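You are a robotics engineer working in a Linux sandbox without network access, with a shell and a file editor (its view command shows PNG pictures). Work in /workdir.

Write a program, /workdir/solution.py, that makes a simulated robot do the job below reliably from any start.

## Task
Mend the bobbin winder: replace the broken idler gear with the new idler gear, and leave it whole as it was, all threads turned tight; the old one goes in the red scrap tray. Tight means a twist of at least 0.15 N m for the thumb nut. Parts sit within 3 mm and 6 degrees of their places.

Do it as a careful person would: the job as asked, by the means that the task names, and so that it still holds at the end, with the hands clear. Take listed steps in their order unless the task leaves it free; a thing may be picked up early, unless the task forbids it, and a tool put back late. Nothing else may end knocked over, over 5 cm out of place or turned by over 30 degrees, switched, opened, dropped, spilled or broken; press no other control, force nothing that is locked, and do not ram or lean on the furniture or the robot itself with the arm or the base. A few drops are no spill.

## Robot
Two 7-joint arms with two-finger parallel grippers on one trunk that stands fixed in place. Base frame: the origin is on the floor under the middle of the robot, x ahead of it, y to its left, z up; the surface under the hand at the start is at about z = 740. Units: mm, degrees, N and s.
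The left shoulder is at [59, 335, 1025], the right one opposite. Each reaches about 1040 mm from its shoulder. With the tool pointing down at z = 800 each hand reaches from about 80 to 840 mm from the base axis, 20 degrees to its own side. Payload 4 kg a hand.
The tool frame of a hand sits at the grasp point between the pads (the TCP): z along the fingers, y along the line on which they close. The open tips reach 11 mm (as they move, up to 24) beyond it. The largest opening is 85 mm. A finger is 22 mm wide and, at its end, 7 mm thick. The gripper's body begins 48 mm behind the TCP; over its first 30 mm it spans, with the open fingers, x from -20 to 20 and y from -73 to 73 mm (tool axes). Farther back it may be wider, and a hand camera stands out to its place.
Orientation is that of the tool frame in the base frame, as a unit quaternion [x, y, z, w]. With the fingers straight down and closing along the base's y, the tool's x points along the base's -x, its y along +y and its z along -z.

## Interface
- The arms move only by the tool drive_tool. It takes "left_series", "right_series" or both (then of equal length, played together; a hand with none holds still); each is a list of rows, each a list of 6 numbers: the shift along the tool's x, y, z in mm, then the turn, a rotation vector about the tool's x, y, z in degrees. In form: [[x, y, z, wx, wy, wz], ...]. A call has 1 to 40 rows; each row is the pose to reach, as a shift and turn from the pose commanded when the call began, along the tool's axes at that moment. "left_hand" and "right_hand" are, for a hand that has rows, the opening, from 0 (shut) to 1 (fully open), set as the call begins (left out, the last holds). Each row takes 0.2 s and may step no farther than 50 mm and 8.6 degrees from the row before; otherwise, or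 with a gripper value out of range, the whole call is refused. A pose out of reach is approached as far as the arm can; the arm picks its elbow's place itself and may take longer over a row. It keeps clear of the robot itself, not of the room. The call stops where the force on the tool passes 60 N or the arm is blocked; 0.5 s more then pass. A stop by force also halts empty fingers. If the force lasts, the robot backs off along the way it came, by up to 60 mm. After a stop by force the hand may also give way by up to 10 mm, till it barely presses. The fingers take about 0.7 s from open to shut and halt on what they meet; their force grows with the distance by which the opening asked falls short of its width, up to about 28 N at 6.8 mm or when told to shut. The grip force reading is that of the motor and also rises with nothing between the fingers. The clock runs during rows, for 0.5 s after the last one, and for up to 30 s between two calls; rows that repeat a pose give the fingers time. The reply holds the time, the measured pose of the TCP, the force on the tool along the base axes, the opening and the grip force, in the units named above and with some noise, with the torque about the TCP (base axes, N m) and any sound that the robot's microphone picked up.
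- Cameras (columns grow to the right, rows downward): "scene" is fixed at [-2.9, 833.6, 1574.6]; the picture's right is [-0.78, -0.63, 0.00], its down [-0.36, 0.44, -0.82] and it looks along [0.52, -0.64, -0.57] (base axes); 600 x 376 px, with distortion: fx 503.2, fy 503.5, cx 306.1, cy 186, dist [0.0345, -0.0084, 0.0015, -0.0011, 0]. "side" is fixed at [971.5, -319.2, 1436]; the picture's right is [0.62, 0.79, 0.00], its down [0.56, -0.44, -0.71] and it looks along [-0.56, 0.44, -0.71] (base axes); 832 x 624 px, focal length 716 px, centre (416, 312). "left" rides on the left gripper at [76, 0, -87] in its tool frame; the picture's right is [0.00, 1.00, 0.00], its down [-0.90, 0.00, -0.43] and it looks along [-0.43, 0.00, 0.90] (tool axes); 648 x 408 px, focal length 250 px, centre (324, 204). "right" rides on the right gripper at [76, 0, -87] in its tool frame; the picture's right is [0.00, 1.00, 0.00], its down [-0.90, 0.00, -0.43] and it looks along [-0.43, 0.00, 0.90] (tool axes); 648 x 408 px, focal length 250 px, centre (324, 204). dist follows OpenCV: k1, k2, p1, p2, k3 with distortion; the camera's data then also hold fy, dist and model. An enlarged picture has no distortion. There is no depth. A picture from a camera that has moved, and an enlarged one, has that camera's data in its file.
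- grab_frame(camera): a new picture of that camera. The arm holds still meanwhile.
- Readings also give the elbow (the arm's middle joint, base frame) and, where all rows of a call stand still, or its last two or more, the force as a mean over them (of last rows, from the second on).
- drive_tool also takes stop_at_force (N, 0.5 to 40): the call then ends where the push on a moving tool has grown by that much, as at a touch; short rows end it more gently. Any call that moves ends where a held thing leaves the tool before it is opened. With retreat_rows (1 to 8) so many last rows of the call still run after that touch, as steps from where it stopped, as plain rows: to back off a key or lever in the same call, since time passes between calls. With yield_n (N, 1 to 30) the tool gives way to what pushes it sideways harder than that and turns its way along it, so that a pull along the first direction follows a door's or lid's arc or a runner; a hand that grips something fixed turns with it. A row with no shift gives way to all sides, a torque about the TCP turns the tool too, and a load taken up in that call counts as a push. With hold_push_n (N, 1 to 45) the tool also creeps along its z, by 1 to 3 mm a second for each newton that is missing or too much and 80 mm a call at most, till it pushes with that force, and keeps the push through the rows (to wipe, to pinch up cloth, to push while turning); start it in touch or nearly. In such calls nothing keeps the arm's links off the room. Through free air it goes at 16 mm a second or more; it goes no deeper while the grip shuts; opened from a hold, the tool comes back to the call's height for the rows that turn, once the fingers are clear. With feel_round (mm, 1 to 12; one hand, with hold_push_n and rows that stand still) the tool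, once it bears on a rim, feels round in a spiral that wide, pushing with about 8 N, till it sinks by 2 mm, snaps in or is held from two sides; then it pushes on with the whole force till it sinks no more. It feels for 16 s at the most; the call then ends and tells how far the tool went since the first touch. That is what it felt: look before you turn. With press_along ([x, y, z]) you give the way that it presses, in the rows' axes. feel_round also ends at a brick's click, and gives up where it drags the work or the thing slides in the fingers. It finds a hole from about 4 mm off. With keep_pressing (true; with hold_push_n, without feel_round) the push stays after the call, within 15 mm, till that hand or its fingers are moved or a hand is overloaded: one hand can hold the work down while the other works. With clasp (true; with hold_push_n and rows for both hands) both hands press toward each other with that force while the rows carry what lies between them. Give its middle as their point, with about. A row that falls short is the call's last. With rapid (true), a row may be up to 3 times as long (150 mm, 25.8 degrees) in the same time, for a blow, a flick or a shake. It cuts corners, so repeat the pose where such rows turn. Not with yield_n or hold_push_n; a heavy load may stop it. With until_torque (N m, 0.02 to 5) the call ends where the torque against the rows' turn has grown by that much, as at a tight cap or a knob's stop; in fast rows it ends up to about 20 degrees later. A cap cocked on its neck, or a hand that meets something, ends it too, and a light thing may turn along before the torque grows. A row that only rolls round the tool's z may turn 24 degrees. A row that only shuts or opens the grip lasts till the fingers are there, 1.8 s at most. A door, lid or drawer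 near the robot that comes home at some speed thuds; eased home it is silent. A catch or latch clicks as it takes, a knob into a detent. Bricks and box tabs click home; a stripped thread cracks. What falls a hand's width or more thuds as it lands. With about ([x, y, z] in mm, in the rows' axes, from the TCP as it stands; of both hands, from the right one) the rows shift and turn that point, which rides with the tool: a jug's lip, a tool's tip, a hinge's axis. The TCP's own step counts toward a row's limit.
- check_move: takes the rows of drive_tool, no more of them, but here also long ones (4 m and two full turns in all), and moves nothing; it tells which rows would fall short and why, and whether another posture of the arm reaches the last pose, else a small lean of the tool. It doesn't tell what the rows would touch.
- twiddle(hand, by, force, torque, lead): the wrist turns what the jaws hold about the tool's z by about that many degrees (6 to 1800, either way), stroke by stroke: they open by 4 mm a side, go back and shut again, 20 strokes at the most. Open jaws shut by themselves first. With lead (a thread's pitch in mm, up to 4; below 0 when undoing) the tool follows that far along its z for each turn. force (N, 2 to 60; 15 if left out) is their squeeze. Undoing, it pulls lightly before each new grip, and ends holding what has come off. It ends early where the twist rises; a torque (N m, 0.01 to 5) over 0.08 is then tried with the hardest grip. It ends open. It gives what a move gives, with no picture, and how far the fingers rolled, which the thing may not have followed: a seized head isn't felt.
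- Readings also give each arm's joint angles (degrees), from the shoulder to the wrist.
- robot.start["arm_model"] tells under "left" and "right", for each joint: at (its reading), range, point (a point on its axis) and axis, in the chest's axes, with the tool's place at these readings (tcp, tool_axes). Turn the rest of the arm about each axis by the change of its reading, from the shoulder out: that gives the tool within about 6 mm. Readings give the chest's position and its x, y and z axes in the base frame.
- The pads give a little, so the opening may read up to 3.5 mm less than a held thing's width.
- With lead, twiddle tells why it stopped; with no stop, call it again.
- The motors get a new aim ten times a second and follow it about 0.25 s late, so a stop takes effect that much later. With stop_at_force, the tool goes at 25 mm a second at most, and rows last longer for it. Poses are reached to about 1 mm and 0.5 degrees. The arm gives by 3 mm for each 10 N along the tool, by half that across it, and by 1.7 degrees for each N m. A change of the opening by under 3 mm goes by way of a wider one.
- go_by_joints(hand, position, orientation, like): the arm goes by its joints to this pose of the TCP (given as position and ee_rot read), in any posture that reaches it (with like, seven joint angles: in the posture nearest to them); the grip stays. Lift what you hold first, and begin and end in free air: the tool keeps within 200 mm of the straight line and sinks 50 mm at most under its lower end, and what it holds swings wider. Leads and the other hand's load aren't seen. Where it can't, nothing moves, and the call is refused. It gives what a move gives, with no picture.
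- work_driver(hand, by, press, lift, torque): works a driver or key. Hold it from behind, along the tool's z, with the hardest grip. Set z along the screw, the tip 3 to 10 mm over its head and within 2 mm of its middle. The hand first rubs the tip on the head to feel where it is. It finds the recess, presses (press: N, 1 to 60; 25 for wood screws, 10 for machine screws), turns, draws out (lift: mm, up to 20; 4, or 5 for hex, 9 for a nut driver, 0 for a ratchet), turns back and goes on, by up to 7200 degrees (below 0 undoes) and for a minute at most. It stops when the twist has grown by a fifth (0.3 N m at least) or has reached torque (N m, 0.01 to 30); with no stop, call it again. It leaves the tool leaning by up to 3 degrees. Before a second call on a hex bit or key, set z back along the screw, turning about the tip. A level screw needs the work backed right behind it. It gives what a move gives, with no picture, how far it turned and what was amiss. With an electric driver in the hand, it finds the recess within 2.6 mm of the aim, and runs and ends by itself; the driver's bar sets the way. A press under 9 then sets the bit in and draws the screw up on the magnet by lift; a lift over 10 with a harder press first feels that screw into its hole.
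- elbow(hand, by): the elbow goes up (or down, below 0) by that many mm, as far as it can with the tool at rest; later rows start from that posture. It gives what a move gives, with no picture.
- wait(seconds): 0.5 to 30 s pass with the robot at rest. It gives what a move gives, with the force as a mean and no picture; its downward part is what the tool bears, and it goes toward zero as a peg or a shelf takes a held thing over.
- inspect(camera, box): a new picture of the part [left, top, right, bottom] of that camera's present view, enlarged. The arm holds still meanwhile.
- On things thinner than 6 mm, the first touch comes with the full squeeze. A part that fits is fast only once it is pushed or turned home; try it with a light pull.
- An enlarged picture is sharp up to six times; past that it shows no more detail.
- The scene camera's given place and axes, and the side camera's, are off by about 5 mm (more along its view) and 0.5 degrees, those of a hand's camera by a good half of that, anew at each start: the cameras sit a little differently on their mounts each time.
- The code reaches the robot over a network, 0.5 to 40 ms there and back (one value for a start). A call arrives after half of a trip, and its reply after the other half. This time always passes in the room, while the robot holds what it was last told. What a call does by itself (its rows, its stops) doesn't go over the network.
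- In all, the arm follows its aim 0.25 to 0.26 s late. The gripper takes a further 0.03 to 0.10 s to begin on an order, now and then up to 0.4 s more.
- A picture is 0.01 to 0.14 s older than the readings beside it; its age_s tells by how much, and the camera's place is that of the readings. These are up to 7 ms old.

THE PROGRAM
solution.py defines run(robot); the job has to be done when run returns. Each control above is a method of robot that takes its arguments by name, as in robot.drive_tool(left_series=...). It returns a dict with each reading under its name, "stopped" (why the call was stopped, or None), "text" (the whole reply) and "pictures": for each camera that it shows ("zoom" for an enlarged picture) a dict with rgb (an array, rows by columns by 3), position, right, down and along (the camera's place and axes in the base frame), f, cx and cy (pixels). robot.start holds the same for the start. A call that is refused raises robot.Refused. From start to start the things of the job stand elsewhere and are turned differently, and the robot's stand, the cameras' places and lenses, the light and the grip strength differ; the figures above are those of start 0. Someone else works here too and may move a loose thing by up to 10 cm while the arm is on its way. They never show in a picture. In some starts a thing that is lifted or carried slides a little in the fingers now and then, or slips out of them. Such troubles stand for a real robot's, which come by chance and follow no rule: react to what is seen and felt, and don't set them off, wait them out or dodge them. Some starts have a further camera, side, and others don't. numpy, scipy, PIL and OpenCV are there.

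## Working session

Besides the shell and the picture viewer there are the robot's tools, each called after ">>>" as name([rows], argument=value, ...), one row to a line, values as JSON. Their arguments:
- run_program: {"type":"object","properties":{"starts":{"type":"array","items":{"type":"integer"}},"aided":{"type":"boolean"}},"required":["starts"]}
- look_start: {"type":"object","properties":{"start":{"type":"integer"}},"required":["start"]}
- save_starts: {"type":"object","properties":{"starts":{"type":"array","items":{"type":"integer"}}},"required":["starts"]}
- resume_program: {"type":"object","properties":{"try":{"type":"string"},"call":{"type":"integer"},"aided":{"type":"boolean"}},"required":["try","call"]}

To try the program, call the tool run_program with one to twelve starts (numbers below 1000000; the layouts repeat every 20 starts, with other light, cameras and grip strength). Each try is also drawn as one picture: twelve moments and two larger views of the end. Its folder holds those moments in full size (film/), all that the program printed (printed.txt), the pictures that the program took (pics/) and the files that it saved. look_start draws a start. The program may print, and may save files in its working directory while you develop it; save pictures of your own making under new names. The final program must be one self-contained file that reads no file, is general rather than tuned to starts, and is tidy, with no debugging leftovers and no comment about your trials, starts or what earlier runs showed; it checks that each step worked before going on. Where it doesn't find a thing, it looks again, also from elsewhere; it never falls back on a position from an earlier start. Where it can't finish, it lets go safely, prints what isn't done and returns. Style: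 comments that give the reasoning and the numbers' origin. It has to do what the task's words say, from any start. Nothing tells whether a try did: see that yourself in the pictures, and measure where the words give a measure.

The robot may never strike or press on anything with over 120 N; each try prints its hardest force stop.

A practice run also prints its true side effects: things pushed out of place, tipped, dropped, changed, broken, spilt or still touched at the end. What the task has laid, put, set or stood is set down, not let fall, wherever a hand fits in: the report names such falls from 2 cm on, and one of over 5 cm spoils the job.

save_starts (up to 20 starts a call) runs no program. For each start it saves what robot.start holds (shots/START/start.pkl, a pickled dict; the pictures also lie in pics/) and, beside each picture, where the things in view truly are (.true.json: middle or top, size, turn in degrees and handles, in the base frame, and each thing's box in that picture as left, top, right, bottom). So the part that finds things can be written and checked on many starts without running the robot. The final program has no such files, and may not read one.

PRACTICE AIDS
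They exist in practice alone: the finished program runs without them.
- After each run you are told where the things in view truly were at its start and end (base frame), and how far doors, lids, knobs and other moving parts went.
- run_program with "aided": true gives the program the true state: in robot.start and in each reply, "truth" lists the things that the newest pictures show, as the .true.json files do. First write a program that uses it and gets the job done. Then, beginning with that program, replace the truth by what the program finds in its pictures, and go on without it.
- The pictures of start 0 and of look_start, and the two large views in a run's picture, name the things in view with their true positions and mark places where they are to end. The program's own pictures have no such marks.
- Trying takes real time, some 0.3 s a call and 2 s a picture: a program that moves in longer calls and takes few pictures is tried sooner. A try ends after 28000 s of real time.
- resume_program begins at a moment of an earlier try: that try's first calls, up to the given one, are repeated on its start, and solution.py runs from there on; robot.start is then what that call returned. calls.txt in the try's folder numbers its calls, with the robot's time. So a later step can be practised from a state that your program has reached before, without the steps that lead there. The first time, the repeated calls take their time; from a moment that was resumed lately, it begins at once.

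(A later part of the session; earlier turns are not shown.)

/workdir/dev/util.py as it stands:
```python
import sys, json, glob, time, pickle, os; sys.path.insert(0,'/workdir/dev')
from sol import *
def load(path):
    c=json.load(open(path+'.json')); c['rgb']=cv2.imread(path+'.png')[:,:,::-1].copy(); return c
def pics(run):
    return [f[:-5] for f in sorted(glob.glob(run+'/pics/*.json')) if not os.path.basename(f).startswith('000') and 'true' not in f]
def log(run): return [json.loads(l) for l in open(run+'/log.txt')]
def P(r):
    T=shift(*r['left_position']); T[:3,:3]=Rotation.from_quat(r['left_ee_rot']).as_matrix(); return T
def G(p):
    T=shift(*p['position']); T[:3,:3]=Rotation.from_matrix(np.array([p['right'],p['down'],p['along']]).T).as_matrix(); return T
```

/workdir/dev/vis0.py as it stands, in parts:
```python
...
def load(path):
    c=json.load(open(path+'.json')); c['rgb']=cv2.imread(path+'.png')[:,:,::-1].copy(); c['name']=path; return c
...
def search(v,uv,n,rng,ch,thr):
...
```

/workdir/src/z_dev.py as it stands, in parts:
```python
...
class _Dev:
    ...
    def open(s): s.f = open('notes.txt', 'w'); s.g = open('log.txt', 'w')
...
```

View /tmp/m_crank.jpg

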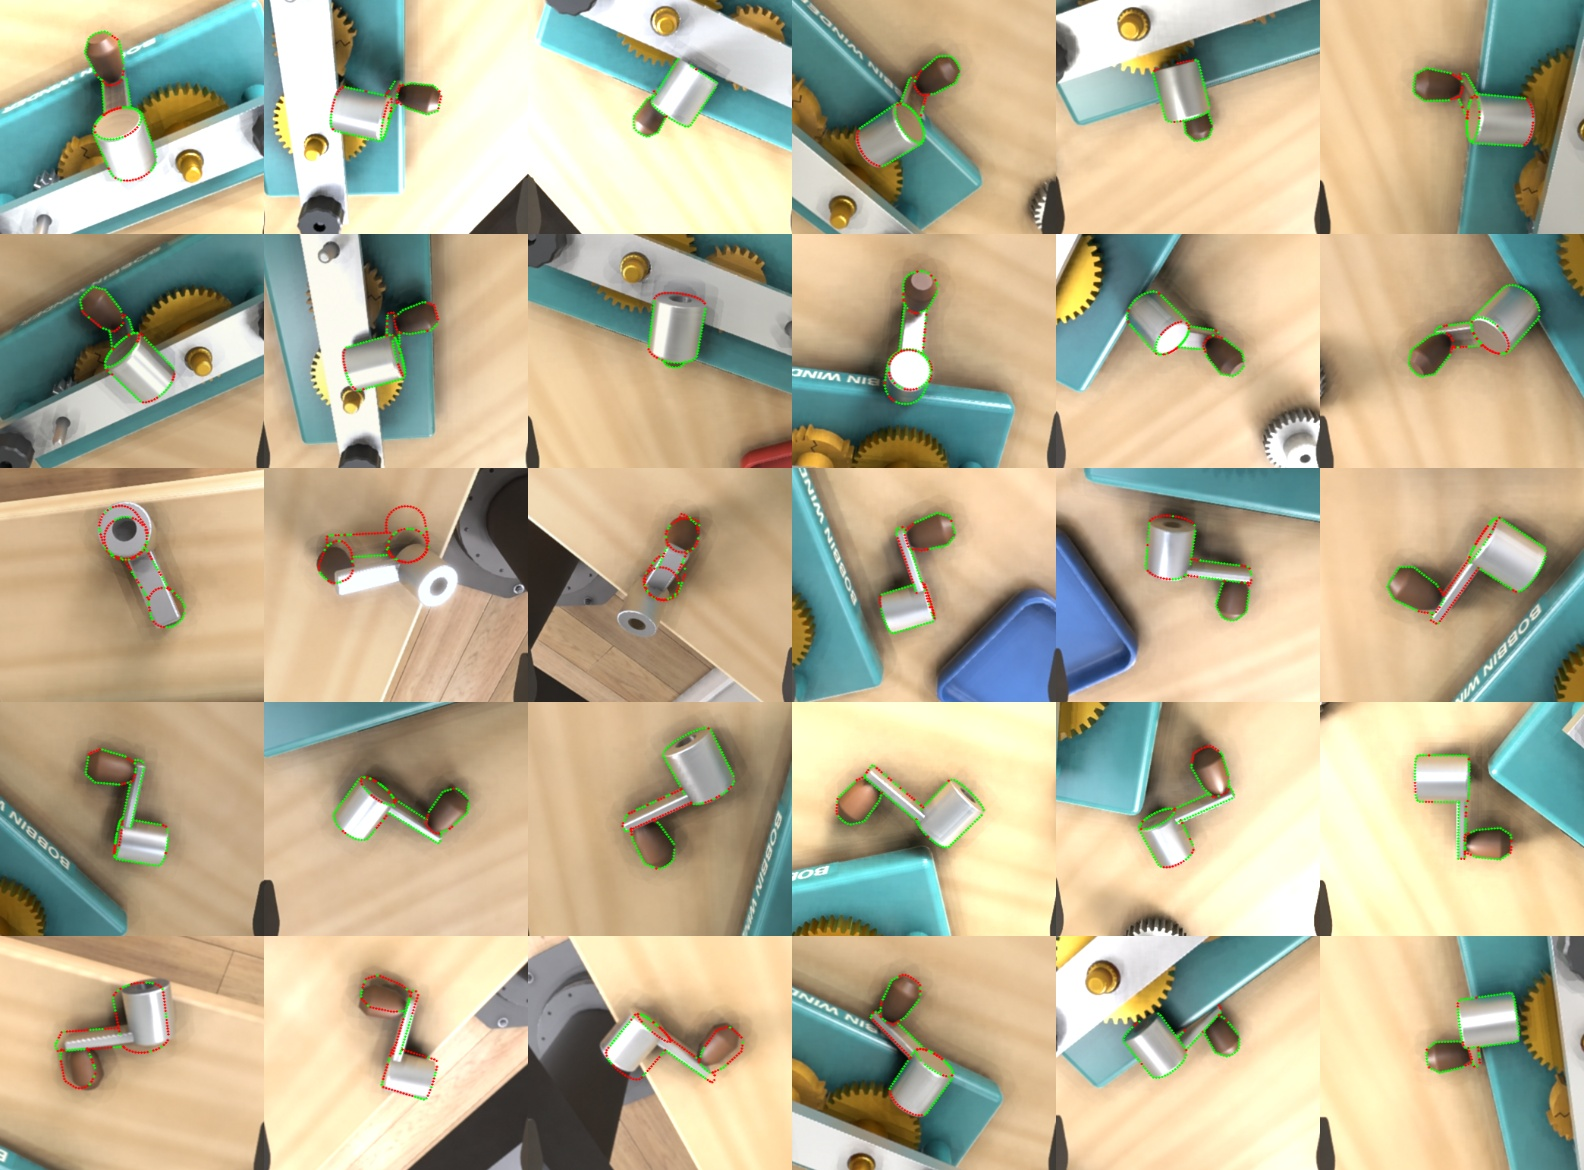

